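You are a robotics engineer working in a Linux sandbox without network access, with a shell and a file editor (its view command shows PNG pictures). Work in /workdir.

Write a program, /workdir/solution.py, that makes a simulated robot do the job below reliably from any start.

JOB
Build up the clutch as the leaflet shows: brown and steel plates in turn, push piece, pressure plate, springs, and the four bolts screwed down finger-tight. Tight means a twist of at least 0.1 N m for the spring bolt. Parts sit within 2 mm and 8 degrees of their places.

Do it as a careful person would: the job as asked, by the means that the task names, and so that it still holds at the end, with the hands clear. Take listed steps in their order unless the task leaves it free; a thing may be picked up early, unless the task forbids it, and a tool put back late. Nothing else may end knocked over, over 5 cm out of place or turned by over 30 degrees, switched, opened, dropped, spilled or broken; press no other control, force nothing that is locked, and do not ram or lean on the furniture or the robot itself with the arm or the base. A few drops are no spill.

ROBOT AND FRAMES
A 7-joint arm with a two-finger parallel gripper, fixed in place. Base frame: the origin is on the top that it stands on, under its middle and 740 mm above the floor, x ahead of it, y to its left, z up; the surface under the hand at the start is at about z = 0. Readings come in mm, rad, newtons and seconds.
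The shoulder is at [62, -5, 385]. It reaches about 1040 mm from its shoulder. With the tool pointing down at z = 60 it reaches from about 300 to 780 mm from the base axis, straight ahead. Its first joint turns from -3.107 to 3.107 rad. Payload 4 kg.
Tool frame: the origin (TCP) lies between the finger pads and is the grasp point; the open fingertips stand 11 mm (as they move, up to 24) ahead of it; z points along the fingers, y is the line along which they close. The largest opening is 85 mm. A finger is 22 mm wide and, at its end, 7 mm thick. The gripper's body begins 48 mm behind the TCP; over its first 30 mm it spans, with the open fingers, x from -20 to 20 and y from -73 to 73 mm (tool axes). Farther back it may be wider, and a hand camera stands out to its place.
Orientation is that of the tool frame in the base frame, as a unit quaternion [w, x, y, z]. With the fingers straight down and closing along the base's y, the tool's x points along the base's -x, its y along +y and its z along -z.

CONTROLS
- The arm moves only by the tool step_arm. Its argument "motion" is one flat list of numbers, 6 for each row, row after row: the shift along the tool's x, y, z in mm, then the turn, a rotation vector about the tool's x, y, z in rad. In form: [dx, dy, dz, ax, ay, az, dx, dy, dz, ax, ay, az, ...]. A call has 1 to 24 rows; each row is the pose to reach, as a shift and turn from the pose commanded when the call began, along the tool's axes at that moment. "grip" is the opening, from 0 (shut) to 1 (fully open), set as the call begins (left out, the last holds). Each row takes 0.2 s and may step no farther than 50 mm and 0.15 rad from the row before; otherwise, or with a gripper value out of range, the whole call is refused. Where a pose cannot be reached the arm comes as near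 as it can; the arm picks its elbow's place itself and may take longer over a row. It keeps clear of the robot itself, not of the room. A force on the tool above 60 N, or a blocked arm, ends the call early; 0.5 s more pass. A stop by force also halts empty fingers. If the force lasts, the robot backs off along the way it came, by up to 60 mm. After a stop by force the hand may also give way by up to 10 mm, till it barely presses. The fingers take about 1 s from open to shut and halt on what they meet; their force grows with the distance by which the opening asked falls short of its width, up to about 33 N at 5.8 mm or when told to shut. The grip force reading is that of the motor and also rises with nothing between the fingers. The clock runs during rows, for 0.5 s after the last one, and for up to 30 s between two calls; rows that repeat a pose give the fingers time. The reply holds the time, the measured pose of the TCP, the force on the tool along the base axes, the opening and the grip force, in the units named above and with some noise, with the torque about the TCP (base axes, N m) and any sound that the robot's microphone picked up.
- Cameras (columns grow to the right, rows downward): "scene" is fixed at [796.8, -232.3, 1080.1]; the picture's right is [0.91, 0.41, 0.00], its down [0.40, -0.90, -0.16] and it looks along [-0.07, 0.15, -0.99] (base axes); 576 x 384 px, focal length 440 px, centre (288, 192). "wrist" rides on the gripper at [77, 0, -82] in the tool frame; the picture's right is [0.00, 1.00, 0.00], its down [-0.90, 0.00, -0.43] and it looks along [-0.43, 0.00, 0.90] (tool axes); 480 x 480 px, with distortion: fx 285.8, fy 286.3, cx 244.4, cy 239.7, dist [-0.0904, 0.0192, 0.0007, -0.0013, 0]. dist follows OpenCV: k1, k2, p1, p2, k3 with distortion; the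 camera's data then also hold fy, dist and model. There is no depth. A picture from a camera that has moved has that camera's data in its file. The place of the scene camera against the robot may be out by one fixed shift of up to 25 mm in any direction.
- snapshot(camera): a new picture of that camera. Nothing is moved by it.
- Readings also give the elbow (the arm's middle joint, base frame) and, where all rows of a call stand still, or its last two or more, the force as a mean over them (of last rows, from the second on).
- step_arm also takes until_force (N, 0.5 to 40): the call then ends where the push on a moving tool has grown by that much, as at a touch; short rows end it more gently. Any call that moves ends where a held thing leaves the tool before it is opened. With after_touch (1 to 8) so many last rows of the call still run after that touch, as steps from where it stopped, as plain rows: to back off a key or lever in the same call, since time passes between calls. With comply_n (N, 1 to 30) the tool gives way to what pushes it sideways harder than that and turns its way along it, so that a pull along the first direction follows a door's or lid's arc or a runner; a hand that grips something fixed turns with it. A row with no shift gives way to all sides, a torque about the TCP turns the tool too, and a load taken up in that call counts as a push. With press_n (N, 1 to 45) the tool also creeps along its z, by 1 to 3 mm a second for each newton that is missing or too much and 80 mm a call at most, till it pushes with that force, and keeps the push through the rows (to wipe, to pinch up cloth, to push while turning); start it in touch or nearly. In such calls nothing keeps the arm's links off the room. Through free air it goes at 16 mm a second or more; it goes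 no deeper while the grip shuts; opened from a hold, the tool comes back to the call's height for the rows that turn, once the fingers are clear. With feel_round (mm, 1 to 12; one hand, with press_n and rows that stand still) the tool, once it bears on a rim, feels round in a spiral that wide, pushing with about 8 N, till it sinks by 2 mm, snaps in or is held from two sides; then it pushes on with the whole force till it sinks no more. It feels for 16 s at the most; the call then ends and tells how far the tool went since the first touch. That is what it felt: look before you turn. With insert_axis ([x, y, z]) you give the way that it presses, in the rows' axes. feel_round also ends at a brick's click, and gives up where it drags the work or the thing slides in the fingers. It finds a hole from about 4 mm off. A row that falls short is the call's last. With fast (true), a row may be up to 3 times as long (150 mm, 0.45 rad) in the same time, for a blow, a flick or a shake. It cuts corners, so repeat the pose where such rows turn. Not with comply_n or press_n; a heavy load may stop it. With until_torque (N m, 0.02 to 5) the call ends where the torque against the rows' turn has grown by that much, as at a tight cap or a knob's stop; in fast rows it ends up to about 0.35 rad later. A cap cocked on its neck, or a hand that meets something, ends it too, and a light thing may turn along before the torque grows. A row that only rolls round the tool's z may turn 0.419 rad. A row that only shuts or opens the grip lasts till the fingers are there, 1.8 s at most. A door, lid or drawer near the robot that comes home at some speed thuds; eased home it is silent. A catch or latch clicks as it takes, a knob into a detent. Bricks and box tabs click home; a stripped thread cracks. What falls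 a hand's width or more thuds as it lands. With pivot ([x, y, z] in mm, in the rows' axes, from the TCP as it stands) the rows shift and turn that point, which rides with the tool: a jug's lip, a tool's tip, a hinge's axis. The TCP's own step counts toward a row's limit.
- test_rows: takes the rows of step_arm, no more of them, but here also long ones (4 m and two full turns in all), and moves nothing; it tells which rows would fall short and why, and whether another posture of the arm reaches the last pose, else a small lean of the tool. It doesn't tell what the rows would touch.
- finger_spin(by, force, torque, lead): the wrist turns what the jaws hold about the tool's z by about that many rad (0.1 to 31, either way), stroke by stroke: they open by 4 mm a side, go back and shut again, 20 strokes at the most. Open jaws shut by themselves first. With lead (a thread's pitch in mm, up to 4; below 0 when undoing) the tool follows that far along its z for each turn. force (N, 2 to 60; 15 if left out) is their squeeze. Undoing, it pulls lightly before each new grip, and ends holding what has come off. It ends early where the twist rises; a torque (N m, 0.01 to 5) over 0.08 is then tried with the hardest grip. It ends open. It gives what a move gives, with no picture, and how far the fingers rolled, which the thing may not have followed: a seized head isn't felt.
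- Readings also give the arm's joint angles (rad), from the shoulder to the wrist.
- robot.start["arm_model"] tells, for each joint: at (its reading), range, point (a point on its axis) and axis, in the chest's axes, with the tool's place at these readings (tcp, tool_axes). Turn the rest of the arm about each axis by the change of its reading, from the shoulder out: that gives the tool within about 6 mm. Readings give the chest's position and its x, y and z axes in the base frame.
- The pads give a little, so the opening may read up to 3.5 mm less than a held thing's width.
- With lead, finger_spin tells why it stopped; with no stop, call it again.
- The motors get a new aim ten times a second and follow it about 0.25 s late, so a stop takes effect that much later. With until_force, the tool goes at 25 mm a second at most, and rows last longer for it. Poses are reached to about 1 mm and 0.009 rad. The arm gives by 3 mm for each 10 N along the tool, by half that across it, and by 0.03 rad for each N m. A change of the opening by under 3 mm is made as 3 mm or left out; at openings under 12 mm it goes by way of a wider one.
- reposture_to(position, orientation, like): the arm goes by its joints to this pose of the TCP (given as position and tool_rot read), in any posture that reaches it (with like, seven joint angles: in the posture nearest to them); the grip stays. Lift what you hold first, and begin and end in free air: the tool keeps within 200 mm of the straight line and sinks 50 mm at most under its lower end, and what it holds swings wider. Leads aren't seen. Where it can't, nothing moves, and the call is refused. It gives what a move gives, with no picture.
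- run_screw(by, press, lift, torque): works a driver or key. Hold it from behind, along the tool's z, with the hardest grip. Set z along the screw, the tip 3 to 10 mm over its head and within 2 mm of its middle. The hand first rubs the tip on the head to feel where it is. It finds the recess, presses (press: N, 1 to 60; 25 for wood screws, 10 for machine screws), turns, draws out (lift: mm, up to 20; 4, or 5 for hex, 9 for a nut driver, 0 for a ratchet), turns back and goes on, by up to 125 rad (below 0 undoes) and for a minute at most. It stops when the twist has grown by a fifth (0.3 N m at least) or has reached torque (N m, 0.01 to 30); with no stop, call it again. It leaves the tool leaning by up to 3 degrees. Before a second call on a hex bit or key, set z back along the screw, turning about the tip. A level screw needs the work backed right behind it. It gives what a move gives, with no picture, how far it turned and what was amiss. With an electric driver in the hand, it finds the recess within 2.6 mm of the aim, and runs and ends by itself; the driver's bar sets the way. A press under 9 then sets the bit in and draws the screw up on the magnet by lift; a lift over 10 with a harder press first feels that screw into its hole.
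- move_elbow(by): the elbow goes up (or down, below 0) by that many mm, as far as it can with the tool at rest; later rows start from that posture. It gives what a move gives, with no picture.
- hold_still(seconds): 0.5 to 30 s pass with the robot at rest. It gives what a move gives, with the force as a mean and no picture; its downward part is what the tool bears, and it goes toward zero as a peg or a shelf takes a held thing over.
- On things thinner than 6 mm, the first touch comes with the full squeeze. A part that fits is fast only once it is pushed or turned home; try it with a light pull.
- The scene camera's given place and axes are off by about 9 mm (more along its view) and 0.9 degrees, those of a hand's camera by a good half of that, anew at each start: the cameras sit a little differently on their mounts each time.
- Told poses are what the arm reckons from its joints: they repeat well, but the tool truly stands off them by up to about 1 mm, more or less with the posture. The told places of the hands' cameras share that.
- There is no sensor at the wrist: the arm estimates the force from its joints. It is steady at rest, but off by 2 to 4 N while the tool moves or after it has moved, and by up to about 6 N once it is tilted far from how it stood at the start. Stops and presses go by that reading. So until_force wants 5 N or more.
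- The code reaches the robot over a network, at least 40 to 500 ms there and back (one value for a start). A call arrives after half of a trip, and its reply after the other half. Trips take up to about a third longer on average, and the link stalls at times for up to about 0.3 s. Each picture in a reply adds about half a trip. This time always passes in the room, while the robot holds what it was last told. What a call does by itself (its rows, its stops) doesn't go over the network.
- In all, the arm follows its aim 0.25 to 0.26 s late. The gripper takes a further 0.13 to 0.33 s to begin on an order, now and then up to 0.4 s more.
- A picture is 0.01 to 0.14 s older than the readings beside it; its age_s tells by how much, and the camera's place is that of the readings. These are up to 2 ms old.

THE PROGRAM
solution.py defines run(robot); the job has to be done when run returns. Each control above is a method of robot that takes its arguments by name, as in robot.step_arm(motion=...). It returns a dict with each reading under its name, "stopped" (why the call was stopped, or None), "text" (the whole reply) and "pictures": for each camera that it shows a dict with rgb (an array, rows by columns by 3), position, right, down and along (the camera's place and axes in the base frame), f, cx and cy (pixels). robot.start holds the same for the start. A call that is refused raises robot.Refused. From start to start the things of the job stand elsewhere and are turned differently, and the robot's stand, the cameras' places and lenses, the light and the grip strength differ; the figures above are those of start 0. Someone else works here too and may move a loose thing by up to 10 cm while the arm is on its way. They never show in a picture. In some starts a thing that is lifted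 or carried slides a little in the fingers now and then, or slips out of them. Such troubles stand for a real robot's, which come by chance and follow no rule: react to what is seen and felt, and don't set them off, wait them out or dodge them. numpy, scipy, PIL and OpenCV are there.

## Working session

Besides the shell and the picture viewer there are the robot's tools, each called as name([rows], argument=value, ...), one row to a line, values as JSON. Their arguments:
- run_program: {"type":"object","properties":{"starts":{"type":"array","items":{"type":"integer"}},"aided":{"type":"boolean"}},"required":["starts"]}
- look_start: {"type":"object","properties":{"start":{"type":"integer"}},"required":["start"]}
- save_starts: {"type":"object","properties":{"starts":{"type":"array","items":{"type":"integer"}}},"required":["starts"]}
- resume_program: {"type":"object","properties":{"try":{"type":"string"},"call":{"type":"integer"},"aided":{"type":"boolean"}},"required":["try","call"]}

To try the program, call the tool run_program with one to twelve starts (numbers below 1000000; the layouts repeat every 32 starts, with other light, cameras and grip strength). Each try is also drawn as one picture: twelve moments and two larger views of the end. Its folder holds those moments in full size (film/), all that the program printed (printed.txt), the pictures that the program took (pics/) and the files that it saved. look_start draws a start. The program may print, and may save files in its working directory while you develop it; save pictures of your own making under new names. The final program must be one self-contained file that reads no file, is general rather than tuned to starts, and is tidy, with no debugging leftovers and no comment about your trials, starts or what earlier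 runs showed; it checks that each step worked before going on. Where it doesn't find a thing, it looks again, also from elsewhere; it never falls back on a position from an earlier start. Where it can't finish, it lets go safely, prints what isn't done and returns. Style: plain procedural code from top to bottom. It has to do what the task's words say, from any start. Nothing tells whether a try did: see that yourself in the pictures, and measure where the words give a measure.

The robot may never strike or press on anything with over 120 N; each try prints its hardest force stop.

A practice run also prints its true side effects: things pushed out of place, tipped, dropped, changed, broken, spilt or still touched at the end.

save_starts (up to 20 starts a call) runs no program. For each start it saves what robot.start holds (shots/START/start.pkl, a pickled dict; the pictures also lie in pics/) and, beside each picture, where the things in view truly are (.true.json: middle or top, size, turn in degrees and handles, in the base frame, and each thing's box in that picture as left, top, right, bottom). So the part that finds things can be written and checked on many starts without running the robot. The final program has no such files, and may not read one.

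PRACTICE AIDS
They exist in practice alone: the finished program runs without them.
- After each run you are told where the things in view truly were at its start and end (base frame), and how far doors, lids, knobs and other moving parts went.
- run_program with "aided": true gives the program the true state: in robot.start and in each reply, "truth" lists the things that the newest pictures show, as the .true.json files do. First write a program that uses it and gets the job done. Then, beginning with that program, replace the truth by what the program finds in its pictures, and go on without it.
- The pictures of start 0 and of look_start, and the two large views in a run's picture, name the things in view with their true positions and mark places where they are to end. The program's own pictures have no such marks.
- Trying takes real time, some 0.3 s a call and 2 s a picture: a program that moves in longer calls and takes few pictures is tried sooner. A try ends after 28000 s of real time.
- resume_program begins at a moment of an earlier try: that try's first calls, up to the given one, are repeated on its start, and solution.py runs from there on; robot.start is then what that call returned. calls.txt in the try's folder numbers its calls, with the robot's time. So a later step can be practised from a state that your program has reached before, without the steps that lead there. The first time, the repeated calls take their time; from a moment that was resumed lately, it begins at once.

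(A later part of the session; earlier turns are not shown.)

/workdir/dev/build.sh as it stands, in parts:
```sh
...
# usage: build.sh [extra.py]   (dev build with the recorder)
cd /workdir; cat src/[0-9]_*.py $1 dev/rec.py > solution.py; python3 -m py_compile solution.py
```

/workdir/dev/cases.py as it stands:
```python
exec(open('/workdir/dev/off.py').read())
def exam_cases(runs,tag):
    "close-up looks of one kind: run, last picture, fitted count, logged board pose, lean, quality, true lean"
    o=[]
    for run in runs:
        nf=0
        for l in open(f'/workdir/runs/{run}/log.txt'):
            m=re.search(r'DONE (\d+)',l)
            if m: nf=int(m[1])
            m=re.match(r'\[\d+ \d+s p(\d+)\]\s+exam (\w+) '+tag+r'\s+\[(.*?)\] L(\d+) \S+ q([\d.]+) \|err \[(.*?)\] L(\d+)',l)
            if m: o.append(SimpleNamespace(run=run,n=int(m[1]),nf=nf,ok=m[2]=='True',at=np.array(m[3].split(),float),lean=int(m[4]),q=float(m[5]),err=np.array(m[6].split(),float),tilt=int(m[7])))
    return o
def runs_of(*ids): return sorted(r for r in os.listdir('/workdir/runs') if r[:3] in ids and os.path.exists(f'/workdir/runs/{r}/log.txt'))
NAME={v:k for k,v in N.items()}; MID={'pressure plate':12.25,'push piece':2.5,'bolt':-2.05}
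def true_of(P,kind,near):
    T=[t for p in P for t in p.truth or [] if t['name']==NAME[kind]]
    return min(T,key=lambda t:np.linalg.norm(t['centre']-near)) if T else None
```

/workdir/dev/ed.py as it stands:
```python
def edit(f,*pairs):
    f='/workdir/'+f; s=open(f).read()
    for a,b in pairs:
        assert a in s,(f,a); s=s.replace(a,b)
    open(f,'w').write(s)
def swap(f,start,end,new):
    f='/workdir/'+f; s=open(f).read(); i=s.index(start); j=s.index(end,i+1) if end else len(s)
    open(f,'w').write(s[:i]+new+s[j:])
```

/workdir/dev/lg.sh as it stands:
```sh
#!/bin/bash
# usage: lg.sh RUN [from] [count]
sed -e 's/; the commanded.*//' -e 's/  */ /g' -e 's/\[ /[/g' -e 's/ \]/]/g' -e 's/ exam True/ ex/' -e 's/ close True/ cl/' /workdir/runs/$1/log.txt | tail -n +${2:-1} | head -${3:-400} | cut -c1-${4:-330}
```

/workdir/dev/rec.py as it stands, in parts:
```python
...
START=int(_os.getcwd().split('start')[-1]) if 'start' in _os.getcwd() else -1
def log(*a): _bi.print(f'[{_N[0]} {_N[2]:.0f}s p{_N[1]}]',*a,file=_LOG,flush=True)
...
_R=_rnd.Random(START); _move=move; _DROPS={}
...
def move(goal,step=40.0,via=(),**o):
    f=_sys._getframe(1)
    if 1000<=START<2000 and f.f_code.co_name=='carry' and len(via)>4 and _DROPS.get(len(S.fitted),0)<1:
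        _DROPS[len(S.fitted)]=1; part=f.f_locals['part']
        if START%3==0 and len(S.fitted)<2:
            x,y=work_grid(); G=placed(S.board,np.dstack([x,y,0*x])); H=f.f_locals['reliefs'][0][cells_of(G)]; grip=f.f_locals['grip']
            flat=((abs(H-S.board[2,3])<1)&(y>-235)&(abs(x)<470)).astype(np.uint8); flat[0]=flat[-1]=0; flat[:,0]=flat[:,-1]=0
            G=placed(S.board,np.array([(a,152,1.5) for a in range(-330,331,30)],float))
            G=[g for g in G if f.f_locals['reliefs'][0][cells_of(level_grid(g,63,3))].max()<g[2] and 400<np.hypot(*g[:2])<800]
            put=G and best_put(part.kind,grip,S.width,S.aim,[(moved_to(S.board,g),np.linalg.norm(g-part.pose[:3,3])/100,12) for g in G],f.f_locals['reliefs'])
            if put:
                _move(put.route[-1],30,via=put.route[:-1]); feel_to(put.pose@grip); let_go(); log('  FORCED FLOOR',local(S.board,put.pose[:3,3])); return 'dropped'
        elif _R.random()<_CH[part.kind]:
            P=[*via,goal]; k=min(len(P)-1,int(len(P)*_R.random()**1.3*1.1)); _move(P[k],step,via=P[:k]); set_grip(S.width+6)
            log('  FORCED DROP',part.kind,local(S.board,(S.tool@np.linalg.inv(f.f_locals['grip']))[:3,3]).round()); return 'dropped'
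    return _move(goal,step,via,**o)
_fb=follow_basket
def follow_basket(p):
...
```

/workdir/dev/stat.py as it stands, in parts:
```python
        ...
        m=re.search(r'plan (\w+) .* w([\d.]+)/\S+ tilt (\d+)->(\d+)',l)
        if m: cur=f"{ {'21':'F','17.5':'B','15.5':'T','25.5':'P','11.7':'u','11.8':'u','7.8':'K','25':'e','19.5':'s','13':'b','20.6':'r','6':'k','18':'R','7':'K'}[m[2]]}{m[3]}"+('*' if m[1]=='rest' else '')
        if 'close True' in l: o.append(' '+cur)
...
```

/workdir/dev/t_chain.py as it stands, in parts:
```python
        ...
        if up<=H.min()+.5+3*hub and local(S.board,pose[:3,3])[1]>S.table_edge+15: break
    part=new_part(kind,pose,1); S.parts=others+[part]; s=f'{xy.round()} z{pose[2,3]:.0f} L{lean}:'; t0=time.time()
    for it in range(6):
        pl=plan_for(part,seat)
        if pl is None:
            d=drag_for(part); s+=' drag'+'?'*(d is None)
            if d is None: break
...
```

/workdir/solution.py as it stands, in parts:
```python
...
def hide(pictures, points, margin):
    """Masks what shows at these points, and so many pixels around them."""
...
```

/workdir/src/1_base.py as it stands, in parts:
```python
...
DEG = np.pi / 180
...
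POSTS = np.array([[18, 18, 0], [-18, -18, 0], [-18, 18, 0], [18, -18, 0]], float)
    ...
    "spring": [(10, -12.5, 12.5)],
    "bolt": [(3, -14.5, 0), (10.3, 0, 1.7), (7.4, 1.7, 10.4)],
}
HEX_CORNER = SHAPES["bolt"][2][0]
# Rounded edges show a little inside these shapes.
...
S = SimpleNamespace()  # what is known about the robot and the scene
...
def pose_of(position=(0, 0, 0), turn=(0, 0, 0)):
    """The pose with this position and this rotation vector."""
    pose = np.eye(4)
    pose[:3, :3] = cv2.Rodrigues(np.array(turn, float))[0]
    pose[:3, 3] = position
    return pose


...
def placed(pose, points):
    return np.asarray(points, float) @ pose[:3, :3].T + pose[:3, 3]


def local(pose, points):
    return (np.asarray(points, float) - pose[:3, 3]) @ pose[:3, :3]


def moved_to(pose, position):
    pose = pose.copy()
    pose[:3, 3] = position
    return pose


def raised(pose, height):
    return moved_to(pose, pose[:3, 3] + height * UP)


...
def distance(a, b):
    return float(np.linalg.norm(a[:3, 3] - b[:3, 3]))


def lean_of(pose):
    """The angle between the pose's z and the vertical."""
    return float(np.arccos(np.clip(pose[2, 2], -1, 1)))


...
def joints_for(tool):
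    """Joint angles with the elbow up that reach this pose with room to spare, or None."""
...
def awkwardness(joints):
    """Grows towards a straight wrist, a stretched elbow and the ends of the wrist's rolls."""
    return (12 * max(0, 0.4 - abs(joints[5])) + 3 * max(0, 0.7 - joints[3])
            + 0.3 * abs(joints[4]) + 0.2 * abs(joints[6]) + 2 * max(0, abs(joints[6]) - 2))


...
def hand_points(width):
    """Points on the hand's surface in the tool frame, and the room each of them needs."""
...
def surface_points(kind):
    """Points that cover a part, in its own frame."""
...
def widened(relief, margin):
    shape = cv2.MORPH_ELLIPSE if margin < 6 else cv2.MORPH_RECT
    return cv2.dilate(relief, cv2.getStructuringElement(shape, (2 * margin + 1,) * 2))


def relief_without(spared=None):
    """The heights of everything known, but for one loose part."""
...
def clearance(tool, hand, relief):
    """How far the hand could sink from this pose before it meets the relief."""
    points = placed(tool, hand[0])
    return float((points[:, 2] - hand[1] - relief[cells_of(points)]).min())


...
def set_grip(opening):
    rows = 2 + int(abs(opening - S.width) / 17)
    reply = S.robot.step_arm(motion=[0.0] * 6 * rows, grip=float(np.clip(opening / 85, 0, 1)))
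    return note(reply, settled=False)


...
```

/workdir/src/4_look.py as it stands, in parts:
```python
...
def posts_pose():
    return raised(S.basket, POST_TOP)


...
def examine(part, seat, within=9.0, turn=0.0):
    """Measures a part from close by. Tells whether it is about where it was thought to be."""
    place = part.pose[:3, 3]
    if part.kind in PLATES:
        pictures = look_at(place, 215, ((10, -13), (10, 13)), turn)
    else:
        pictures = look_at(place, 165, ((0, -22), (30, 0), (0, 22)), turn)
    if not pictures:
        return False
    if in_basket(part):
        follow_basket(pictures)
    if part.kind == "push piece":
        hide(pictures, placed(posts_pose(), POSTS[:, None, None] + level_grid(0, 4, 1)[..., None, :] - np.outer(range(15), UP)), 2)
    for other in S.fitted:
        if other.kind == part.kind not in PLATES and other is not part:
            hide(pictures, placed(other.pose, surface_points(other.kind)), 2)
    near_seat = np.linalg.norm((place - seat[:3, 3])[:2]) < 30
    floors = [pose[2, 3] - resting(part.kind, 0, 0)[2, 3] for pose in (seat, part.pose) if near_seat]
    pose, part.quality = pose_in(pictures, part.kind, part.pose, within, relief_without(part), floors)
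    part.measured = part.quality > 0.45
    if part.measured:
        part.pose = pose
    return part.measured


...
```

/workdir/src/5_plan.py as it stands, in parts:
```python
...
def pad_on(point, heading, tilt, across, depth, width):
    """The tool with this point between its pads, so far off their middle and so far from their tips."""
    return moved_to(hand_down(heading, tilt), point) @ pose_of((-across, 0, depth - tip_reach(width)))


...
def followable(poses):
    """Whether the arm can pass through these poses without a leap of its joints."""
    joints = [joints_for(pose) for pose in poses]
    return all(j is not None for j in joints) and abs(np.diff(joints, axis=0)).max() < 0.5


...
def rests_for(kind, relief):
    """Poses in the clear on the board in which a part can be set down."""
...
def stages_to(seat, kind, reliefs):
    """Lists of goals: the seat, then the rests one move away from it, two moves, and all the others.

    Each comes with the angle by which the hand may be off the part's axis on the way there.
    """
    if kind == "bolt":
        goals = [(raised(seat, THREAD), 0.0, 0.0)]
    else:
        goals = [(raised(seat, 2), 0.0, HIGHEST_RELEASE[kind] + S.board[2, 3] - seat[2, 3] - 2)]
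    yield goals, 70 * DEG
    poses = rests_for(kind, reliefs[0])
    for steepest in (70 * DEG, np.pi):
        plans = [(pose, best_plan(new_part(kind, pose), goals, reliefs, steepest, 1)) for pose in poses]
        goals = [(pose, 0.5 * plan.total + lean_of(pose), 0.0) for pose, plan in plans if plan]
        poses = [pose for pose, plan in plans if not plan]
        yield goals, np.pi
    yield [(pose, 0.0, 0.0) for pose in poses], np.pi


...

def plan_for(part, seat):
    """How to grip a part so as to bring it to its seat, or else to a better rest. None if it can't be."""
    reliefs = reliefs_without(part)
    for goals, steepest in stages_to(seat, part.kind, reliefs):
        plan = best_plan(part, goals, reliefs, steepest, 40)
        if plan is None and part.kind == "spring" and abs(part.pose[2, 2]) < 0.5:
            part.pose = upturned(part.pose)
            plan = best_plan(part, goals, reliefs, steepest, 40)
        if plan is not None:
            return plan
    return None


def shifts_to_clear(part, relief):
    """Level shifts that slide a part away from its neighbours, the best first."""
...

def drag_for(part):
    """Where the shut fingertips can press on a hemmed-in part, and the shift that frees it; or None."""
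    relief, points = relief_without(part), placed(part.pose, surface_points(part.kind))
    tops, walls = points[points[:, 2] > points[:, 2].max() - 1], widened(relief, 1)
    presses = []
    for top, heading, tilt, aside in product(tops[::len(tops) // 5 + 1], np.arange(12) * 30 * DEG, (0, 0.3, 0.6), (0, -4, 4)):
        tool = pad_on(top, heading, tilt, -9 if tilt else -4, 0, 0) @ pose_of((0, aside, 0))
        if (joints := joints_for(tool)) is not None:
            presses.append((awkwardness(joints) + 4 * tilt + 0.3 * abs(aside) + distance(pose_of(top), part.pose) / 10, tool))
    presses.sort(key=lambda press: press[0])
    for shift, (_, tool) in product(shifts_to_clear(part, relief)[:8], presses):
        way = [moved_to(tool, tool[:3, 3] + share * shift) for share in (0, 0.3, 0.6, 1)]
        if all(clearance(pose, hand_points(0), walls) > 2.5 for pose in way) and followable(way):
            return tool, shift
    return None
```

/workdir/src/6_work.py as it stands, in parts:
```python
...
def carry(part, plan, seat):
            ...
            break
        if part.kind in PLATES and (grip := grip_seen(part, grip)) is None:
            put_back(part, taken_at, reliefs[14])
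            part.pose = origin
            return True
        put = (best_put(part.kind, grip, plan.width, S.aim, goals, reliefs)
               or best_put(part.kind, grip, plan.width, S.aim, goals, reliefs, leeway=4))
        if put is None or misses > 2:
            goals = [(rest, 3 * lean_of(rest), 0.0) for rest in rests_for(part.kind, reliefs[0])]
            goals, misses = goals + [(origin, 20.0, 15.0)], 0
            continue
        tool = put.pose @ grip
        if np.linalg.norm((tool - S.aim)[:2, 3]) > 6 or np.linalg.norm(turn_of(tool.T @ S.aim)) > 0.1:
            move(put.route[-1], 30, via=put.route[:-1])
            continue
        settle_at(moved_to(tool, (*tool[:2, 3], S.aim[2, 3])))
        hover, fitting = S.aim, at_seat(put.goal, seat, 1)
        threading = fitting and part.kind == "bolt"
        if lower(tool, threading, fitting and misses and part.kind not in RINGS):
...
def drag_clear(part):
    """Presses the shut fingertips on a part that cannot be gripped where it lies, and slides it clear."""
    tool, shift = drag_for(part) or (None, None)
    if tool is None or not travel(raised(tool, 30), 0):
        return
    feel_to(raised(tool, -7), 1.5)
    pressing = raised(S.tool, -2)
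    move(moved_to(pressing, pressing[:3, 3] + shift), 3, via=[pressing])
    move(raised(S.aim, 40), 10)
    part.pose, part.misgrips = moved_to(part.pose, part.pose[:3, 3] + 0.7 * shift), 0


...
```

```bash
cd /workdir; export OMP_NUM_THREADS=1; cat > /tmp/e.py <<'EOF'
exec(open('/workdir/dev/ed.py').read())
edit('src/5_plan.py',('yield [(pose, 0.0, 0.0) for pose in poses], np.pi','yield [(pose, 12.0, 0.0) for pose in poses], np.pi'),
('''    for goals, steepest in stages_to(seat, part.kind, reliefs):
''','''    for goals, steepest in stages_to(seat, part.kind, reliefs):
        goals = [goal for goal in goals if is_elsewhere(goal[0], part.pose)]
'''),
('def plan_for(','''def is_elsewhere(goal, pose):
    return distance(goal, pose) > 1.5 + 8 * lean_of(goal) or goal[:3, 2] @ pose[:3, 2] < np.cos(15 * DEG)


def plan_for('''))
edit('src/6_work.py',('''            goals = [(rest, 3 * lean_of(rest), 0.0) for rest in rests_for(part.kind, reliefs[0])]
            goals, misses = goals + [(origin, 20.0, 15.0)], 0
''','''            rests = [goal for stage, _ in stages_to(seat, part.kind, reliefs) for goal in stage][1:]
            goals, misses = rests + [(origin, 20.0, 15.0)], 0
'''))
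edit('src/5_plan.py',('''        goals = [goal for goal in goals if is_elsewhere(goal[0], part.pose)]
''','''        goals = [goal for goal in goals if not lies_at(part, goal[0])]
'''))
swap('src/5_plan.py','def is_elsewhere','def plan_for(','''def lies_at(part, rest):
    """Whether a toppled part is in this rest already."""
    return lean_of(rest) > 0.1 and distance(rest, part.pose) < 12 and rest[:3, 2] @ part.pose[:3, 2] > np.cos(15 * DEG)


''')
EOF
python3 /tmp/e.py; for a in "023_start1038 12 10" "023_start1055 9 10"; do python3 dev/t_chain.py $a; done
```

```text
[  38. -206.] z38 L90: | w19.5 28->62 c6.1+2.4 SEAT z95 1s
[-135.  -97.] z22 L90: | w19.5 40->50 c4.7+2.5 SEAT z88 0s
[  30. -114.] z22 L90: | w19.5 0->0 c4.1+5.4 [  52 -144   22] L90 | w19.5 28->62 c4.2+2.2 SEAT z95 4s
[122. -97.] z22 L90: | w19.5 28->62 c7.7+2.7 SEAT z92 0s
[ 100. -253.] z10 L90: | w19.5 0->0 c4.4+3.7 [ -48 -148   22] L90 | w19.5 60->30 c2.4+1.0 SEAT z88 5s
[-91. -87.] z22 L90: | w19.5 12->12 c3.5+5.1 [-172  -64   22] L90 | w19.5 40->50 c3.3+2.2 SEAT z88 5s
[ -56. -175.] z22 L90: drag | w19.5 28->62 c4.1+3.7 SEAT z92 6s
[  62. -155.] z22 L90: | w19.5 28->62 c4.0+2.2 SEAT z95 0s
[ -40. -146.] z22 L90: | w19.5 28->62 c5.3+2.6 SEAT z92 0s
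[ 109. -215.] z22 L90: | w19.5 12->12 c5.4+3.9 [ -48 -148   22] L90 | w19.5 60->30 c2.4+1.0 SEAT z88 5s
023_start1038 spring 10 of 10
[-135.  -97.] z22 L90: | w19.5 24->66 c6.9+2.9 SEAT z88 0s
[  30. -114.] z22 L90: drag | w19.5 12->12 c3.5+5.7 [150 -76  22] L90 | w19.5 40->50 c3.3+3.5 SEAT z94 9s
[122. -97.] z22 L90: | w19.5 28->28 c3.5+4.9 [150 -76  22] L90 | w19.5 28->62 c3.6+1.9 SEAT z92 5s
[ 100. -253.] z10 L90: drag | w19.5 24->66 c4.8+2.6 SEAT z88 5s
[-91. -87.] z22 L90: | w19.5 12->12 c3.5+5.7 [150 -76  22] L90 | w19.5 40->50 c3.3+3.5 SEAT z94 4s
[ 109. -215.] z22 L90: drag | w19.5 40->50 c3.5+2.1 SEAT z88 6s
[-116.  -93.] z22 L90: | w19.5 28->62 c4.6+1.8 SEAT z88 0s
[-73. -85.] z22 L90: | w19.5 12->12 c4.0+4.6 [150 -76  22] L90 | w19.5 28->62 c3.6+1.9 SEAT z92 4s
[-84. -72.] z22 L90: | w19.5 28->62 c5.7+1.9 SEAT z92 0s
[120. -66.] z22 L90: | w19.5 40->50 c4.4+4.5 SEAT z94 0s
023_start1055 spring 10 of 10
```

```bash
cd /workdir; export OMP_NUM_THREADS=1; for a in "021_start5 7 4" "021_start24 7 4" "021_start5 12 4" "021_start24 10 4" "023_start1038 7 6 hub"; do python3 dev/t_chain.py $a; done
```

```text
[-135.  -97.] z21 L101: | w17.7 12->12 c4.9+5.8 [-174  -64   22] L101 | w11.8 51->50 c4.7+1.9 [-174  -64   27] L0 | w11.8 0->0 c0.3+0.8 SEAT z67 15s
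[  30. -114.] z21 L101: | w11.8 12->12 c5.5+5.6 [-254  -66   22] L101 | w11.8 51->50 c4.9+1.9 [-174  -64   27] L0 | w11.8 0->0 c0.3+0.8 SEAT z67 16s
[122. -97.] z21 L101: | w17.7 24->24 c4.3+5.9 [-174  -64   22] L101 | w11.8 51->50 c4.7+1.9 [-174  -64   27] L0 | w11.8 0->0 c0.3+0.8 SEAT z67 16s
[ 100. -253.] z10 L101: drag | w17.7 0->0 c3.9+5.5 [-174  -64   22] L101 | w11.8 51->50 c4.7+1.9 [-174  -64   27] L0 | w11.8 0->0 c0.3+0.8 SEAT z67 25s
021_start5 push piece 4 of 4
[  38. -206.] z37 L101: | w17.7 0->0 c3.7+6.7 [-98 -74  22] L101 | w11.8 51->50 c6.5+1.9 [-178  -64   27] L0 | w11.8 0->0 c0.8+0.7 SEAT z67 16s
[-135.  -97.] z21 L101: | w17.7 24->24 c4.8+6.7 [-98 -74  22] L101 | w11.8 51->50 c6.5+1.9 [-178  -64   27] L0 | w11.8 0->0 c0.8+0.7 SEAT z67 15s
[122. -97.] z21 L101: | w17.7 0->0 c5.3+6.6 [-98 -74  22] L101 | w11.8 51->50 c6.5+1.9 [-178  -64   27] L0 | w11.8 0->0 c0.8+0.7 SEAT z67 15s
[-91. -87.] z21 L101: | w17.7 0->0 c3.7+4.8 [-98 -74  22] L101 | w11.8 51->50 c3.6+2.0 [-178  -64   27] L0 | w11.8 0->0 c0.8+0.7 SEAT z67 15s
021_start24 push piece 4 of 4
[-135.  -97.] z22 L90: | w19.5 24->66 c5.9+3.8 SEAT z88 0s
[  30. -114.] z22 L90: drag | w19.5 24->66 c4.4+1.6 SEAT z88 6s
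[122. -97.] z22 L90: | w19.5 40->50 c4.6+3.4 SEAT z88 0s
[ 100. -253.] z10 L90: | w19.5 24->24 c7.3+4.6 [  52 -144   22] L90 | w19.5 28->62 c3.6+1.6 SEAT z88 5s
021_start5 spring 4 of 4
[  38. -206.] z38 L90: | w19.5 36->54 c7.2+1.4 SEAT z88 1s
[-135.  -97.] z22 L90: | w19.5 40->50 c4.7+2.7 SEAT z88 1s
[  30. -114.] z22 L90: | w19.5 0->0 c4.1+5.5 [ 92 -80  22] L90 | w19.5 24->66 c4.7+1.4 SEAT z88 8s
[122. -97.] z22 L90: | w19.5 24->66 c6.1+2.2 SEAT z88 0s
021_start24 spring 4 of 4
[-10.  -4.] z74 L101: drag? 10s
[  4. -10.] z74 L101: drag? 11s
[-4.  6.] z74 L101: | w17.7 0->0 c6.7+7.0 [-92 -80  22] L101 | w11.8 51->50 c3.6+2.0 [-172  -64   27] L0 | w11.8 0->0 c0.8+0.7 SEAT z67 14s
[-0.  1.] z74 L101: drag | w7.8 0->0 c9.0+5.2 [-92 -80  22] L101 | w11.8 51->50 c3.6+2.0 [-172  -64   27] L0 | w11.8 0->0 c0.8+0.7 SEAT z67 23s
[-4. 12.] z74 L101: drag? 10s
[13.  1.] z74 L101: drag drag drag drag drag drag 73s
023_start1038 push piece 2 of 6
```

```bash
cd /workdir; export OMP_NUM_THREADS=1; cat > /tmp/e.py <<'EOF'
exec(open('/workdir/dev/ed.py').read())
swap('src/5_plan.py','def drag_for(',None,'''def drag_for(part):
    """Where the shut fingertips can press on a hemmed-in part, and the shift that frees it; or None."""
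    relief, points = relief_without(part), placed(part.pose, surface_points(part.kind))
    tops, walls = points[points[:, 2] > points[:, 2].max() - 4.5], widened(relief, 1)
    presses = []
    for top, heading, tilt, aside in product(tops[::len(tops) // 12 + 1], range(0, 360, 30), (0, 0.3, 0.6), (0, -4, 4)):
        tool = pad_on(top, heading * DEG, tilt, -9 if tilt else -4, 0, 0) @ pose_of((0, aside, 0))
        joints = joints_for(tool)
        if joints is not None and clearance(tool, hand_points(0), walls) > 2:
            off_crest = distance(pose_of(top), part.pose) / 10 + 0.5 * (tops[:, 2].max() - top[2]) + 0.3 * abs(aside)
            presses.append((awkwardness(joints) + 4 * tilt + off_crest, tool))
    presses.sort(key=lambda press: press[0])
    for shift, (_, tool) in product(shifts_to_clear(part, relief)[2 * (part.tries % 3):], presses):
        way = [moved_to(tool, tool[:3, 3] + share * shift) for share in (1, 0.6, 0.3, 0)]
        if all(clearance(pose, hand_points(0), walls) > 2 for pose in way) and followable(way):
            return tool, shift
    return None
''')
edit('dev/t_chain.py',("        pl=plan_for(part,seat)","        part.tries+=1; pl=plan_for(part,seat)"),("s+=' drag'+'?'*(d is None)","s+=' drag'+('?' if d is None else str((d[1]@S.board[:3,:3])[:2].round()))"),
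 ("s=f'{xy.round()} z{pose[2,3]:.0f} L{lean}:'","s=f'{xy.round()} z{pose[2,3]:.0f} L{lean} {(pose[:3,2]@S.board[:3,:3])[:2].round(1)}:'"))
EOF
python3 /tmp/e.py; python3 dev/t_chain.py 023_start1038 7 8 hub
```

```text
[-10.  -4.] z74 L101 [1.  0.2]: drag[-40.   0.] | w7.8 0->0 c6.7+7.0 [-92 -80  22] L101 | w11.8 51->50 c3.6+2.0 [-172  -64   27] L0 | w11.8 0->0 c0.8+0.7 SEAT z67 32s
[  4. -10.] z74 L101 [-0.5 -0.9]: drag? 14s
[-4.  6.] z74 L101 [ 1. -0.]: | w17.7 0->0 c6.7+7.0 [-92 -80  22] L101 | w11.8 51->50 c3.6+2.0 [-172  -64   27] L0 | w11.8 0->0 c0.8+0.7 SEAT z67 19s
[-0.  1.] z74 L101 [ 0.2 -1. ]: drag[20. -0.] | w17.7 0->0 c4.7+5.2 [-92 -80  22] L101 | w11.8 51->50 c3.6+2.0 [-172  -64   27] L0 | w11.8 0->0 c0.8+0.7 SEAT z67 33s
[-4. 12.] z74 L101 [-0.2 -1. ]: drag[ 0. 20.] | w7.8 0->0 c6.9+5.1 [-92 -80  22] L101 | w11.8 51->50 c3.6+2.0 [-172  -64   27] L0 | w11.8 0->0 c0.8+0.7 SEAT z67 33s
[13.  1.] z74 L101 [ 0.9 -0.4]: drag[-40.   0.] | w7.8 0->0 c8.3+7.1 [-92 -80  22] L101 | w11.8 51->50 c3.6+2.0 [-172  -64   27] L0 | w11.8 0->0 c0.8+0.7 SEAT z67 31s
[-8. -3.] z74 L101 [ 1.  -0.2]: drag[ 0. 40.] drag[14. 14.] | w7.8 0->0 c6.8+7.1 [-92 -80  22] L101 | w11.8 51->50 c3.6+2.0 [-172  -64   27] L0 | w11.8 0->0 c0.8+0.7 SEAT z67 46s
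[  3. -12.] z74 L101 [0.1 1. ]: drag[ -0. -40.] | w7.8 0->0 c7.0+5.0 [-92 -80  22] L101 | w11.8 51->50 c3.6+2.0 [-172  -64   27] L0 | w11.8 0->0 c0.8+0.7 SEAT z67 33s
023_start1038 push piece 7 of 8
```

```bash
cd /workdir; export OMP_NUM_THREADS=1; for a in "023_start1038 13 10" "023_start1055 16 8" "021_start5 14 6"; do python3 dev/t_chain.py $a; done
```

```text
[  38. -206.] z37 L63 [0.9 0.1]: | w20.6 0->63 c4.8+2.8 SEAT z106 0s
[ 88. -77.] z21 L63 [-0.7 -0.6]: | w20.6 0->63 c5.3+1.8 SEAT z106 0s
[  64. -151.] z23 L115 [ 0.4 -0.8]: | w20.6 12->40 c5.6+5.3 [-172  -64   21] L63 | w20.6 36->27 c5.6+1.0 SEAT z106 8s
[-139.  -89.] z22 L180 [0. 0.]: | w20.6 42->23 c4.9+7.0 [  52 -144   23] L115 | w20.6 24->28 c5.1+2.4 [ -48 -148   21] L63 | w13 63->0 c0.7+0.4 SEAT z106 23s
[ -56. -175.] z22 L180 [0. 0.]: | w20.6 12->53 c5.4+7.6 [  52 -144   23] L115 | w20.6 24->28 c5.1+2.4 [ -48 -148   21] L63 | w13 63->0 c0.7+0.4 SEAT z106 22s
[  52. -130.] z22 L180 [-0.  0.]: | w20.6 42->23 c5.9+5.7 [ -48 -148   23] L115 | w20.6 36->16 c4.4+1.9 [ -48 -148   21] L63 | w13 63->0 c0.7+0.4 SEAT z106 22s
[ -53. -163.] z22 L180 [ 0. -0.]: | w20.6 42->23 c5.3+6.8 [  52 -144   23] L115 | w20.6 24->28 c5.1+2.4 [ -48 -148   21] L63 | w13 63->0 c0.7+0.4 SEAT z106 22s
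[ -40. -146.] z22 L180 [-0.  0.]: | w20.6 24->41 c5.0+7.6 [  52 -144   23] L115 | w20.6 24->28 c5.1+2.4 [ -48 -148   21] L63 | w13 63->0 c0.7+0.4 SEAT z106 22s
[ -76. -135.] z23 L115 [0.8 0.5]: | w20.6 24->28 c6.7+2.6 [ -48 -148   21] L63 | w13 63->0 c0.7+0.4 SEAT z106 8s
[  93. -103.] z21 L63 [ 0.6 -0.6]: | w20.6 0->63 c5.9+1.6 SEAT z106 0s
023_start1038 bolt 10 of 10
[  38. -206.] z37 L63 [-0.6 -0.7]: | w20.6 12->51 c5.0+3.0 SEAT z106 0s
[ 88. -77.] z21 L63 [0.1 0.9]: | w20.6 0->63 c6.5+1.4 SEAT z106 0s
[  64. -151.] z23 L115 [-0.8  0.3]: | w20.6 36->16 c6.0+4.8 [ -58 -106   21] L63 | w20.6 0->63 c4.7+1.5 SEAT z106 7s
[-139.  -89.] z22 L180 [-0. -0.]: | w20.6 42->23 c5.9+7.2 [138 -76  23] L115 | w20.6 24->28 c4.5+4.8 [  62 -106   21] L63 | w20.6 0->63 c5.2+1.5 SEAT z106 20s
[ -56. -175.] z22 L180 [-0. -0.]: | w20.6 24->41 c7.2+8.3 [220 -76  23] L115 | w20.6 24->28 c5.2+5.7 [220 -76  21] L63 | w20.6 42->21 c5.1+2.1 SEAT z106 21s
[  52. -130.] z22 L180 [0. 0.]: | w20.6 42->23 c5.0+9.6 [  62 -106   23] L115 | w20.6 12->40 c5.3+5.7 [220 -76  21] L63 | w20.6 42->21 c5.3+1.8 SEAT z106 20s
[ -53. -163.] z22 L180 [-0. -0.]: | w20.6 48->17 c6.4+7.1 [138 -76  23] L115 | w20.6 24->28 c4.5+4.8 [  62 -106   21] L63 | w20.6 0->63 c5.2+1.5 SEAT z106 21s
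[ -40. -146.] z22 L180 [ 0. -0.]: | w20.6 42->23 c6.1+7.2 [138 -76  23] L115 | w20.6 24->28 c4.5+4.8 [  62 -106   21] L63 | w20.6 0->63 c5.2+1.5 SEAT z106 23s
023_start1055 bolt 8 of 8
[  38. -206.] z37 L63 [-0.6 -0.7]: | w20.6 24->39 c5.3+2.7 SEAT z106 0s
[ 88. -77.] z21 L63 [0.1 0.9]: | w20.6 0->63 c9.0+1.4 SEAT z106 0s
[  64. -151.] z23 L115 [-0.8  0.3]: | w20.6 36->16 c4.7+3.9 [-128  -64   21] L63 | w13 53->10 c3.1+0.5 SEAT z106 7s
[-139.  -89.] z22 L180 [-0. -0.]: | w20.6 42->23 c5.1+7.8 [-128  -64   23] L115 | w20.6 36->16 c4.8+4.0 [-128  -64   21] L63 | w13 53->10 c2.9+0.5 SEAT z106 20s
[ -56. -175.] z22 L180 [-0. -0.]: | w20.6 12->53 c5.4+9.0 [-128  -64   23] L115 | w20.6 36->16 c4.8+3.8 [-128  -64   21] L63 | w13 53->10 c3.1+0.5 SEAT z106 21s
[  52. -130.] z22 L180 [0. 0.]: | w20.6 42->23 c4.9+7.9 [-128  -64   23] L115 | w20.6 36->16 c4.8+4.0 [-128  -64   21] L63 | w13 53->10 c2.9+0.5 SEAT z106 21s
021_start5 bolt 6 of 6
```

```bash
cd /workdir; export OMP_NUM_THREADS=1; cat > /tmp/e.py <<'EOF'
exec(open('/workdir/dev/ed.py').read())
swap('src/4_look.py','''    if part.kind == "push piece":
        hide(''','    for other in S.fitted:\n        if other.kind == part.kind not','''    if part.kind == "push piece":
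        hide(pictures, placed(posts_pose(), POSTS[:, None] + surface_points("post top")), 1)
''')
edit('src/1_base.py',('''(7.4, 1.7, 10.4)],
''','''(7.4, 1.7, 10.4)],
    "post top": [(6, -15, 0)],
'''))
edit('src/6_work.py',('3, via=[pressing])','3, via=[pressing], until_force=18)'))
edit('dev/rec.py',('''    return _move(goal,step,via,**o)
_fb''','''    if 2000<=START<3000 and f.f_code.co_name=='carry' and len(via)>2 and _DROPS.get(len(S.fitted),0)<1:
        _DROPS[len(S.fitted)]=1; part=f.f_locals['part']
        if _R.random()<{'push piece':1,'spring':.55,'bolt':.15}.get(part.kind,0):
            P=[*via,goal]; k=int(len(P)*_R.random()**2*.6); at=P[k] if part.kind=='push piece' else raised(S.aim,8)
            _move(at,step,via=P[:k] if part.kind=='push piece' else ())
            if part.kind=='spring': _move(S.aim@pose_of((0,0,15))@pose_of(turn=(0,.55,0))@pose_of((0,0,-15)))
            set_grip(S.width+6)
            log('  FORCED DROP',part.kind,local(S.board,(S.tool@np.linalg.inv(f.f_locals['grip']))[:3,3]).round()); return 'dropped'
    return _move(goal,step,via,**o)
_fb'''))
edit('dev/stat.py',("'11.8':'u'","'11.8':'u','17.7':'R'"))
EOF
python3 /tmp/e.py; cat dev/build.sh; dev/build.sh; python3 -c "import ast;ast.parse(open('solution.py').read())"; python3 -m pyflakes solution.py 2>&1 | head
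```

```text
#!/bin/bash
# usage: build.sh [extra.py]   (dev build with the recorder)
cd /workdir; cat src/[0-9]_*.py $1 dev/rec.py > solution.py; python3 -m py_compile solution.py
python3.13: No module named pyflakes
```

run_program(starts=[2016,2017,2021,2040,2019,2028], aided=true)

```text
start 2016: the program ran to its end; ended at 2401 s after 978 calls; force stops 0; side effects: none; picture: runs/024_start2016/film.png
truly, at the start (base frame, mm): friction plate middle [470.0, -38.0, 24.0], turned 0.0 degrees; steel clutch plate middle [830.0, -38.0, 23.0], turned 7.0 degrees; friction plate middle [320.0, -38.0, 24.0], turned 14.0 degrees; steel clutch plate middle [980.0, -38.0, 23.0], turned 21.0 degrees; friction plate middle [470.0, 118.0, 24.0], turned 28.0 degrees; steel clutch plate middle [980.0, 118.0, 23.0], turned 35.0 degrees; friction plate middle [320.0, 118.0, 24.0], turned 42.0 degrees; brass push piece middle [650.0, 0.0, 31.0], turned 0.0 degrees; pressure plate middle [830.0, 118.0, 34.0], turned 0.0 degrees; clutch spring middle [575.0, -42.0, 25.0], turned 0.0 degrees; clutch spring middle [744.0, -6.0, 25.0], turned 93.0 degrees; clutch spring middle [686.0, -68.0, 25.0], turned 44.0 degrees; clutch spring middle [728.0, -56.0, 25.0], turned 164.0 degrees; spring bolt middle [676.0, -139.0, 13.0], turned -80.0 degrees; spring bolt middle [630.0, -95.0, 27.0], turned 0.0 degrees; spring bolt middle [561.0, -126.0, 13.0], turned -149.0 degrees
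truly, at the end (base frame, mm): friction plate middle [650.0, 110.0, 48.0], turned 0.0 degrees; friction plate middle [650.0, 110.0, 53.0], turned 90.0 degrees; friction plate middle [650.0, 110.0, 64.0], turned 45.0 degrees; brass push piece middle [650.0, 110.0, 67.0], turned -26.0 degrees; pressure plate middle [650.0, 109.0, 77.0], turned 0.0 degrees; clutch spring middle [632.0, 91.0, 86.0], turned 38.0 degrees; clutch spring middle [668.0, 92.0, 86.0], turned -159.0 degrees; clutch spring middle [668.0, 128.0, 86.0], turned 23.0 degrees; clutch spring middle [631.0, 128.0, 86.0], turned -158.0 degrees; spring bolt middle [632.0, 92.0, 97.0], turned -78.0 degrees; spring bolt middle [668.0, 128.0, 97.0], turned 45.0 degrees; spring bolt middle [632.0, 128.0, 97.0], turned -163.0 degrees; spring bolt middle [668.0, 92.0, 97.0], turned 40.0 degrees; clutch basket middle [650.0, 110.0, 55.0], turned 0.0 degrees; clutch parts board middle [650.0, 40.0, 14.0], turned 0.0 degrees; clutch leaflet middle [796.0, 328.0, 133.0], turned 0.0 degrees
The clutch is built up and its four bolts are finger-tight.

start 2017: the program ran to its end; ended at 2159 s after 850 calls; force stops 0; side effects: none; picture: runs/024_start2017/film.png
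truly, at the start (base frame, mm): friction plate middle [755.0, -65.0, 24.0], turned 135.0 degrees; steel clutch plate middle [501.0, 190.0, 23.0], turned 142.0 degrees; friction plate middle [861.0, -171.0, 24.0], turned 149.0 degrees; steel clutch plate middle [394.0, 296.0, 23.0], turned 156.0 degrees; friction plate middle [645.0, -175.0, 24.0], turned 163.0 degrees; steel clutch plate middle [284.0, 185.0, 23.0], turned 170.0 degrees; friction plate middle [751.0, -281.0, 24.0], turned 177.0 degrees; brass push piece middle [601.0, 36.0, 31.0], turned 135.0 degrees; pressure plate middle [390.0, 79.0, 34.0], turned 135.0 degrees; clutch spring middle [684.0, 12.0, 25.0], turned 135.0 degrees; clutch spring middle [648.0, 48.0, 25.0], turned -175.0 degrees; clutch spring middle [613.0, 83.0, 25.0], turned -125.0 degrees; clutch spring middle [556.0, 108.0, 25.0], turned -73.0 degrees; spring bolt middle [769.0, 48.0, 13.0], turned -150.0 degrees; spring bolt middle [813.0, 12.0, 13.0], turned -24.0 degrees; spring bolt middle [642.0, 187.0, 13.0], turned -160.0 degrees
truly, at the end (base frame, mm): friction plate middle [523.0, -43.0, 53.0], turned -135.0 degrees; friction plate middle [524.0, -42.0, 58.0], turned 180.0 degrees; friction plate middle [523.0, -42.0, 64.0], turned 179.0 degrees; brass push piece middle [524.0, -42.0, 67.0], turned 173.0 degrees; pressure plate middle [523.0, -42.0, 77.0], turned 136.0 degrees; clutch spring middle [523.0, -67.0, 86.0], turned -83.0 degrees; clutch spring middle [548.0, -43.0, 86.0], turned 178.0 degrees; clutch spring middle [498.0, -42.0, 86.0], turned 154.0 degrees; clutch spring middle [523.0, -17.0, 86.0], turned -173.0 degrees; spring bolt middle [523.0, -68.0, 97.0], turned 178.0 degrees; spring bolt middle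 [523.0, -17.0, 97.0], turned -22.0 degrees; spring bolt middle [549.0, -42.0, 97.0], turned -162.0 degrees; spring bolt middle [498.0, -42.0, 97.0], turned 174.0 degrees; clutch basket middle [523.0, -42.0, 55.0], turned 135.0 degrees; clutch parts board middle [573.0, 7.0, 14.0], turned 135.0 degrees; clutch leaflet middle [308.0, -217.0, 133.0], turned 131.0 degrees
The clutch is built up and its four bolts are finger-tight.

start 2021: the program ran to its end; ended at 2030 s after 774 calls; force stops 0; side effects: none; picture: runs/024_start2021/film.png
truly, at the start (base frame, mm): friction plate middle [685.0, -135.0, 24.0], turned 135.0 degrees; steel clutch plate middle [430.0, 119.0, 23.0], turned 142.0 degrees; friction plate middle [791.0, -242.0, 24.0], turned 149.0 degrees; steel clutch plate middle [324.0, 225.0, 23.0], turned 156.0 degrees; friction plate middle [574.0, -246.0, 24.0], turned 163.0 degrees; steel clutch plate middle [214.0, 115.0, 23.0], turned 170.0 degrees; friction plate middle [680.0, -352.0, 24.0], turned 177.0 degrees; brass push piece middle [530.0, -35.0, 31.0], turned 135.0 degrees; pressure plate middle [320.0, 9.0, 34.0], turned 135.0 degrees; clutch spring middle [613.0, -58.0, 25.0], turned 135.0 degrees; clutch spring middle [564.0, 7.0, 25.0], turned 9.0 degrees; clutch spring middle [530.0, 39.0, 25.0], turned 43.0 degrees; clutch spring middle [357.0, -67.0, 25.0], turned -51.0 degrees; spring bolt middle [646.0, 33.0, 13.0], turned 100.0 degrees; spring bolt middle [592.0, 96.0, 13.0], turned 89.0 degrees; spring bolt middle [537.0, 154.0, 13.0], turned -134.0 degrees
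truly, at the end (base frame, mm): friction plate middle [452.0, -113.0, 48.0], turned 135.0 degrees; friction plate middle [453.0, -112.0, 58.0], turned 180.0 degrees; friction plate middle [453.0, -113.0, 64.0], turned 180.0 degrees; brass push piece middle [452.0, -113.0, 67.0], turned 85.0 degrees; pressure plate middle [452.0, -113.0, 77.0], turned 136.0 degrees; clutch spring middle [452.0, -138.0, 86.0], turned 139.0 degrees; clutch spring middle [427.0, -113.0, 86.0], turned 0.0 degrees; clutch spring middle [478.0, -113.0, 86.0], turned 27.0 degrees; clutch spring middle [453.0, -87.0, 86.0], turned -36.0 degrees; spring bolt middle [427.0, -113.0, 97.0], turned 91.0 degrees; spring bolt middle [478.0, -113.0, 97.0], turned 59.0 degrees; spring bolt middle [453.0, -87.0, 97.0], turned -179.0 degrees; spring bolt middle [453.0, -138.0, 97.0], turned -98.0 degrees; clutch basket middle [453.0, -113.0, 55.0], turned 135.0 degrees; clutch parts board middle [502.0, -63.0, 14.0], turned 135.0 degrees; clutch leaflet middle [228.0, -282.0, 133.0], turned 119.0 degrees
The clutch is built up and its four bolts are finger-tight.

start 2040: the program ran to its end; ended at 2247 s after 774 calls; force stops 0; side effects: none; picture: runs/024_start2040/film.png
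truly, at the start (base frame, mm): friction plate middle [470.0, 12.0, 24.0], turned 0.0 degrees; steel clutch plate middle [830.0, 12.0, 23.0], turned 7.0 degrees; friction plate middle [320.0, 12.0, 24.0], turned 14.0 degrees; steel clutch plate middle [980.0, 12.0, 23.0], turned 21.0 degrees; friction plate middle [470.0, 168.0, 24.0], turned 28.0 degrees; steel clutch plate middle [980.0, 168.0, 23.0], turned 35.0 degrees; friction plate middle [320.0, 168.0, 24.0], turned 42.0 degrees; brass push piece middle [650.0, 50.0, 31.0], turned 0.0 degrees; pressure plate middle [830.0, 168.0, 34.0], turned 0.0 degrees; clutch spring middle [575.0, 8.0, 25.0], turned 0.0 degrees; clutch spring middle [625.0, 8.0, 25.0], turned 50.0 degrees; clutch spring middle [675.0, 8.0, 25.0], turned 100.0 degrees; clutch spring middle [716.0, 24.0, 25.0], turned 7.0 degrees; spring bolt middle [525.0, -74.0, 13.0], turned -103.0 degrees; spring bolt middle [630.0, -45.0, 27.0], turned 0.0 degrees; spring bolt middle [654.0, -89.0, 13.0], turned -126.0 degrees
truly, at the end (base frame, mm): friction plate middle [650.0, 160.0, 53.0], turned 90.0 degrees; friction plate middle [650.0, 160.0, 58.0], turned 45.0 degrees; friction plate middle [650.0, 160.0, 64.0], turned 45.0 degrees; brass push piece middle [649.0, 160.0, 67.0], turned 0.0 degrees; pressure plate middle [650.0, 160.0, 77.0], turned 91.0 degrees; clutch spring middle [632.0, 143.0, 86.0], turned 3.0 degrees; clutch spring middle [668.0, 178.0, 86.0], turned 53.0 degrees; clutch spring middle [668.0, 142.0, 86.0], turned 141.0 degrees; clutch spring middle [632.0, 178.0, 86.0], turned -10.0 degrees; spring bolt middle [668.0, 142.0, 97.0], turned -125.0 degrees; spring bolt middle [632.0, 142.0, 97.0], turned -6.0 degrees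; spring bolt middle [668.0, 178.0, 97.0], turned -99.0 degrees; spring bolt middle [632.0, 178.0, 97.0], turned -160.0 degrees; clutch basket middle [650.0, 160.0, 55.0], turned 0.0 degrees; clutch parts board middle [650.0, 90.0, 14.0], turned 0.0 degrees; clutch leaflet middle [778.0, 388.0, 133.0], turned 7.0 degrees
The clutch is built up and its four bolts are finger-tight.

start 2019: the program ran to its end; ended at 2165 s after 853 calls; force stops 0; side effects: none; picture: runs/024_start2019/film.png
truly, at the start (base frame, mm): friction plate middle [470.0, -38.0, 24.0], turned 0.0 degrees; steel clutch plate middle [830.0, -38.0, 23.0], turned 7.0 degrees; friction plate middle [320.0, -38.0, 24.0], turned 14.0 degrees; steel clutch plate middle [980.0, -38.0, 23.0], turned 21.0 degrees; friction plate middle [470.0, 118.0, 24.0], turned 28.0 degrees; steel clutch plate middle [980.0, 118.0, 23.0], turned 35.0 degrees; friction plate middle [320.0, 118.0, 24.0], turned 42.0 degrees; brass push piece middle [650.0, 0.0, 31.0], turned 0.0 degrees; pressure plate middle [830.0, 118.0, 34.0], turned 0.0 degrees; clutch spring middle [575.0, -42.0, 25.0], turned 0.0 degrees; clutch spring middle [625.0, -42.0, 25.0], turned 50.0 degrees; clutch spring middle [675.0, -42.0, 25.0], turned 100.0 degrees; clutch spring middle [725.0, -42.0, 25.0], turned 150.0 degrees; spring bolt middle [696.0, -138.0, 13.0], turned 61.0 degrees; spring bolt middle [478.0, -127.0, 13.0], turned -120.0 degrees; spring bolt middle [670.0, -95.0, 27.0], turned 0.0 degrees
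truly, at the end (base frame, mm): friction plate middle [650.0, 109.0, 53.0], turned 90.0 degrees; friction plate middle [650.0, 109.0, 64.0], turned 45.0 degrees; brass push piece middle [650.0, 109.0, 67.0], turned 75.0 degrees; pressure plate middle [650.0, 109.0, 77.0], turned -1.0 degrees; clutch spring middle [632.0, 128.0, 86.0], turned 26.0 degrees; clutch spring middle [631.0, 92.0, 86.0], turned 47.0 degrees; clutch spring middle [668.0, 128.0, 86.0], turned 103.0 degrees; clutch spring middle [667.0, 92.0, 86.0], turned -8.0 degrees; spring bolt middle [632.0, 92.0, 97.0], turned 70.0 degrees; spring bolt middle [668.0, 92.0, 97.0], turned -127.0 degrees; spring bolt middle [668.0, 128.0, 97.0], turned 25.0 degrees; spring bolt middle [632.0, 128.0, 97.0], turned -177.0 degrees; clutch basket middle [650.0, 110.0, 55.0], turned 0.0 degrees; clutch parts board middle [650.0, 40.0, 14.0], turned 0.0 degrees; clutch leaflet middle [805.0, 344.0, 133.0], turned 0.0 degrees
The clutch is built up and its four bolts are finger-tight.

start 2028: the program ran to its end; ended at 2170 s after 847 calls; force stops 0; side effects: none; picture: runs/024_start2028/film.png
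truly, at the start (base frame, mm): friction plate middle [755.0, -65.0, 24.0], turned 135.0 degrees; steel clutch plate middle [501.0, 190.0, 23.0], turned 142.0 degrees; friction plate middle [861.0, -171.0, 24.0], turned 149.0 degrees; steel clutch plate middle [395.0, 296.0, 23.0], turned 156.0 degrees; friction plate middle [645.0, -175.0, 24.0], turned 163.0 degrees; steel clutch plate middle [284.0, 185.0, 23.0], turned 170.0 degrees; friction plate middle [751.0, -281.0, 24.0], turned 177.0 degrees; brass push piece middle [564.0, 59.0, 30.0], turned 84.0 degrees; pressure plate middle [390.0, 79.0, 34.0], turned 135.0 degrees; clutch spring middle [684.0, 12.0, 25.0], turned 135.0 degrees; clutch spring middle [648.0, 47.0, 25.0], turned -175.0 degrees; clutch spring middle [622.0, 96.0, 25.0], turned 137.0 degrees; clutch spring middle [578.0, 118.0, 25.0], turned -75.0 degrees; spring bolt middle [736.0, 83.0, 13.0], turned -32.0 degrees; spring bolt middle [677.0, 151.0, 13.0], turned -138.0 degrees; spring bolt middle [704.0, 117.0, 13.0], turned 47.0 degrees
truly, at the end (base frame, mm): friction plate middle [523.0, -43.0, 64.0], turned 180.0 degrees; brass push piece middle [523.0, -42.0, 67.0], turned -14.0 degrees; pressure plate middle [524.0, -42.0, 77.0], turned 136.0 degrees; clutch spring middle [524.0, -17.0, 86.0], turned 131.0 degrees; clutch spring middle [498.0, -42.0, 86.0], turned 176.0 degrees; clutch spring middle [549.0, -42.0, 86.0], turned 126.0 degrees; clutch spring middle [523.0, -67.0, 86.0], turned -94.0 degrees; spring bolt middle [523.0, -68.0, 97.0], turned -107.0 degrees; spring bolt middle [549.0, -42.0, 97.0], turned 75.0 degrees; spring bolt middle [498.0, -42.0, 97.0], turned 74.0 degrees; spring bolt middle [523.0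, -17.0, 97.0], turned -153.0 degrees; clutch basket middle [523.0, -42.0, 55.0], turned 135.0 degrees; clutch parts board middle [573.0, 7.0, 14.0], turned 135.0 degrees; clutch leaflet middle [324.0, -199.0, 133.0], turned 129.0 degrees
The clutch is built up and its four bolts are finger-tight.
```

```bash
cd /workdir; python3 dev/stat.py 024; for s in 2016 2017 2021; do echo $s; dev/lg.sh 024_start$s | awk '/DONE 7/{f=1} /DONE 8/{f=0} f' | grep -v SURVEY | cut -c1-130; done
```

```text
024_start2016:  F0:L3? T10!DROP SV T20 F20:L0? T42 F0 T42 F30 u3!F!DROP SV u0 P10 s0!F!DROP SV s28 s0!F!DROP SV s54 s0!F!DROP SV s0x2!F!DROP SV s28 b0!loose b0!F!DROP SV b0!loose b0x2!loose
024_start2017:  F0 T20 F20 T20 F0 T20 F0 u0!F!DROP SV u0 P10 s0!F!DROP SV s28 s0x2!F!DROP SV s40 s0!F!DROP SV s24 b3!F!DROP SV b0!loose b3!loose b0 b7!loose
024_start2019:  F0 T10 F30:L0? T41 F0 T42 F20 u0!F!DROP SV u44* u0 P10 s1 s0x2!F!DROP SV s0 NONE!dragx3 ?ex SV s36 b0!loose b0!F!DROP SV b0x3
024_start2021:  F0 T20 F10 T20 F0 T30 F10 u0!F!DROP SV u0 P20 s0x2!F!DROP SV s0x2 s10 b0 b2!F!DROP SV b0 r12* b53 b0
024_start2028:  F0 T20 F20 T20 F0 T20 F0 u1(nogrip) ?ex SV u0*!F!DROP SV R42* u0 P10 s0x4 b0!loose b2!F!DROP SV b0!loose b0 ?ex SV r12* r12
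024_start2040:  F0 T20 F30 T42 F0 T50 F10 u0!F!DROP SV u0 P20 ?ex SV s0x3!F!DROP SV s0x2 b0x2!F!DROP SV b0!loose b0x2
2016
[320 573s p86] DONE 7 friction plate
[326 582s p89] ex push p [-0.3 -109.2 29.1] L3 y0 q0.73 |err [-0.2 0.2 0.1] L0 y-0
[326 582s p89] plan direct 0.4+0.7 w11.8/19.8 tilt 3->0 to [0. 0. 67.] L0
[335 600s p90] cl w 12.0 push p [-0.2 -109.3 29.1] L3 y0 q0.55 |err [-0.1 0.1 0.1] L0 y-0
[338 603s p90] FORCED DROP push piece [-0. -110. 56.]
[338 603s p90] CARRY FAILED push p [-0.1 -110. 56.1] L3 y0 q0.55 |err [0. -0.6 27.1] L0 y-0
[367 669s p103] ex push p [-0.1 -110.5 28.4] L0 y-0 q0.69 |err [0. 0. -0.7] L0 y0
[369 675s p104] plan direct 0.3+0.6 w11.8/19.8 tilt 0->0 to [0. 0. 67.] L0
[381 690s p105] cl w 11.5 push p [-0.1 -110.4 28.4] L0 y0 q0.73 |err [0. 0.1 -0.7] L0 y-0
[399 716s p108] ex push p [-0.1 0. 64.5] L0 y-0 q0.67 |err [-0.1 -0.5 -0.5] L0 y0
2017
[255 449s p68] DONE 7 friction plate
[262 457s p71] ex push p [-0.1 -109.9 28.6] L0 y-0 q0.72 |err [-0.5 -0.5 -0.4] L0 y-0
[262 457s p71] plan direct 0.3+0.9 w11.8/19.8 tilt 0->0 to [0. 0. 67.] L0
[276 476s p72] cl w 11.6 push p [-0.4 -110. 28.6] L0 y-0 q0.73 |err [-0.2 -0.6 -0.4] L0 y0
[279 480s p72] FORCED DROP push piece [-0. -109. 56.]
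[279 480s p72] CARRY FAILED push p [-0.3 -109.4 56.] L0 y-0 q0.73 |err [-0.7 -0.9 27.] L0 y0
[304 536s p83] ex push p [-0.5 -109.6 28.7] L0 y-0 q0.72 |err [-0.4 0.1 -0.2] L0 y-0
[307 541s p84] plan direct 0.3+1.0 w11.8/19.8 tilt 0->0 to [0. 0. 67.] L0
[319 558s p85] cl w 11.6 push p [-0.6 -109.5 28.7] L0 y-0 q0.72 |err [-0.4 -0.1 -0.2] L0 y-0
[338 587s p88] ex push p [-0.3 -0.3 64.5] L0 y-0 q0.68 |err [-0.7 -0.2 -0.5] L0 y-0
2021
[269 476s p71] DONE 7 friction plate
[275 487s p74] ex push p [-0.2 -109.7 28.8] L0 y-0 q0.72 |err [-0.6 -0.2 -0.2] L0 y0
[275 487s p74] plan direct 0.3+0.9 w11.8/19.8 tilt 0->0 to [0. 0. 67.] L0
[284 507s p75] cl w 11.5 push p [-0.6 -109.7 28.8] L0 y0 q0.81 |err [-0.3 -0.5 -0.2] L0 y-0
[287 511s p75] FORCED DROP push piece [-1. -110. 56.]
[287 511s p75] CARRY FAILED push p [-0.5 -110.1 55.9] L0 y-0 q0.81 |err [0. -0.1 26.9] L0 y-0
[316 580s p88] ex push p [-0.6 -110.1 28.8] L0 y0 q0.72 |err [-0.9 -0.2 -0.2] L0 y-0
[318 588s p89] plan direct 0.3+0.9 w11.8/19.8 tilt 0->0 to [0. 0. 67.] L0
[327 602s p90] cl w 12.1 push p [-0.6 -110.1 28.8] L0 y0 q0.83 |err [-1. -0.2 -0.2] L0 y-0
[345 629s p93] ex push p [0.5 0.2 64.2] L0 y-0 q0.69 |err [-0.6 0.5 -0.8] L0 y-0
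```

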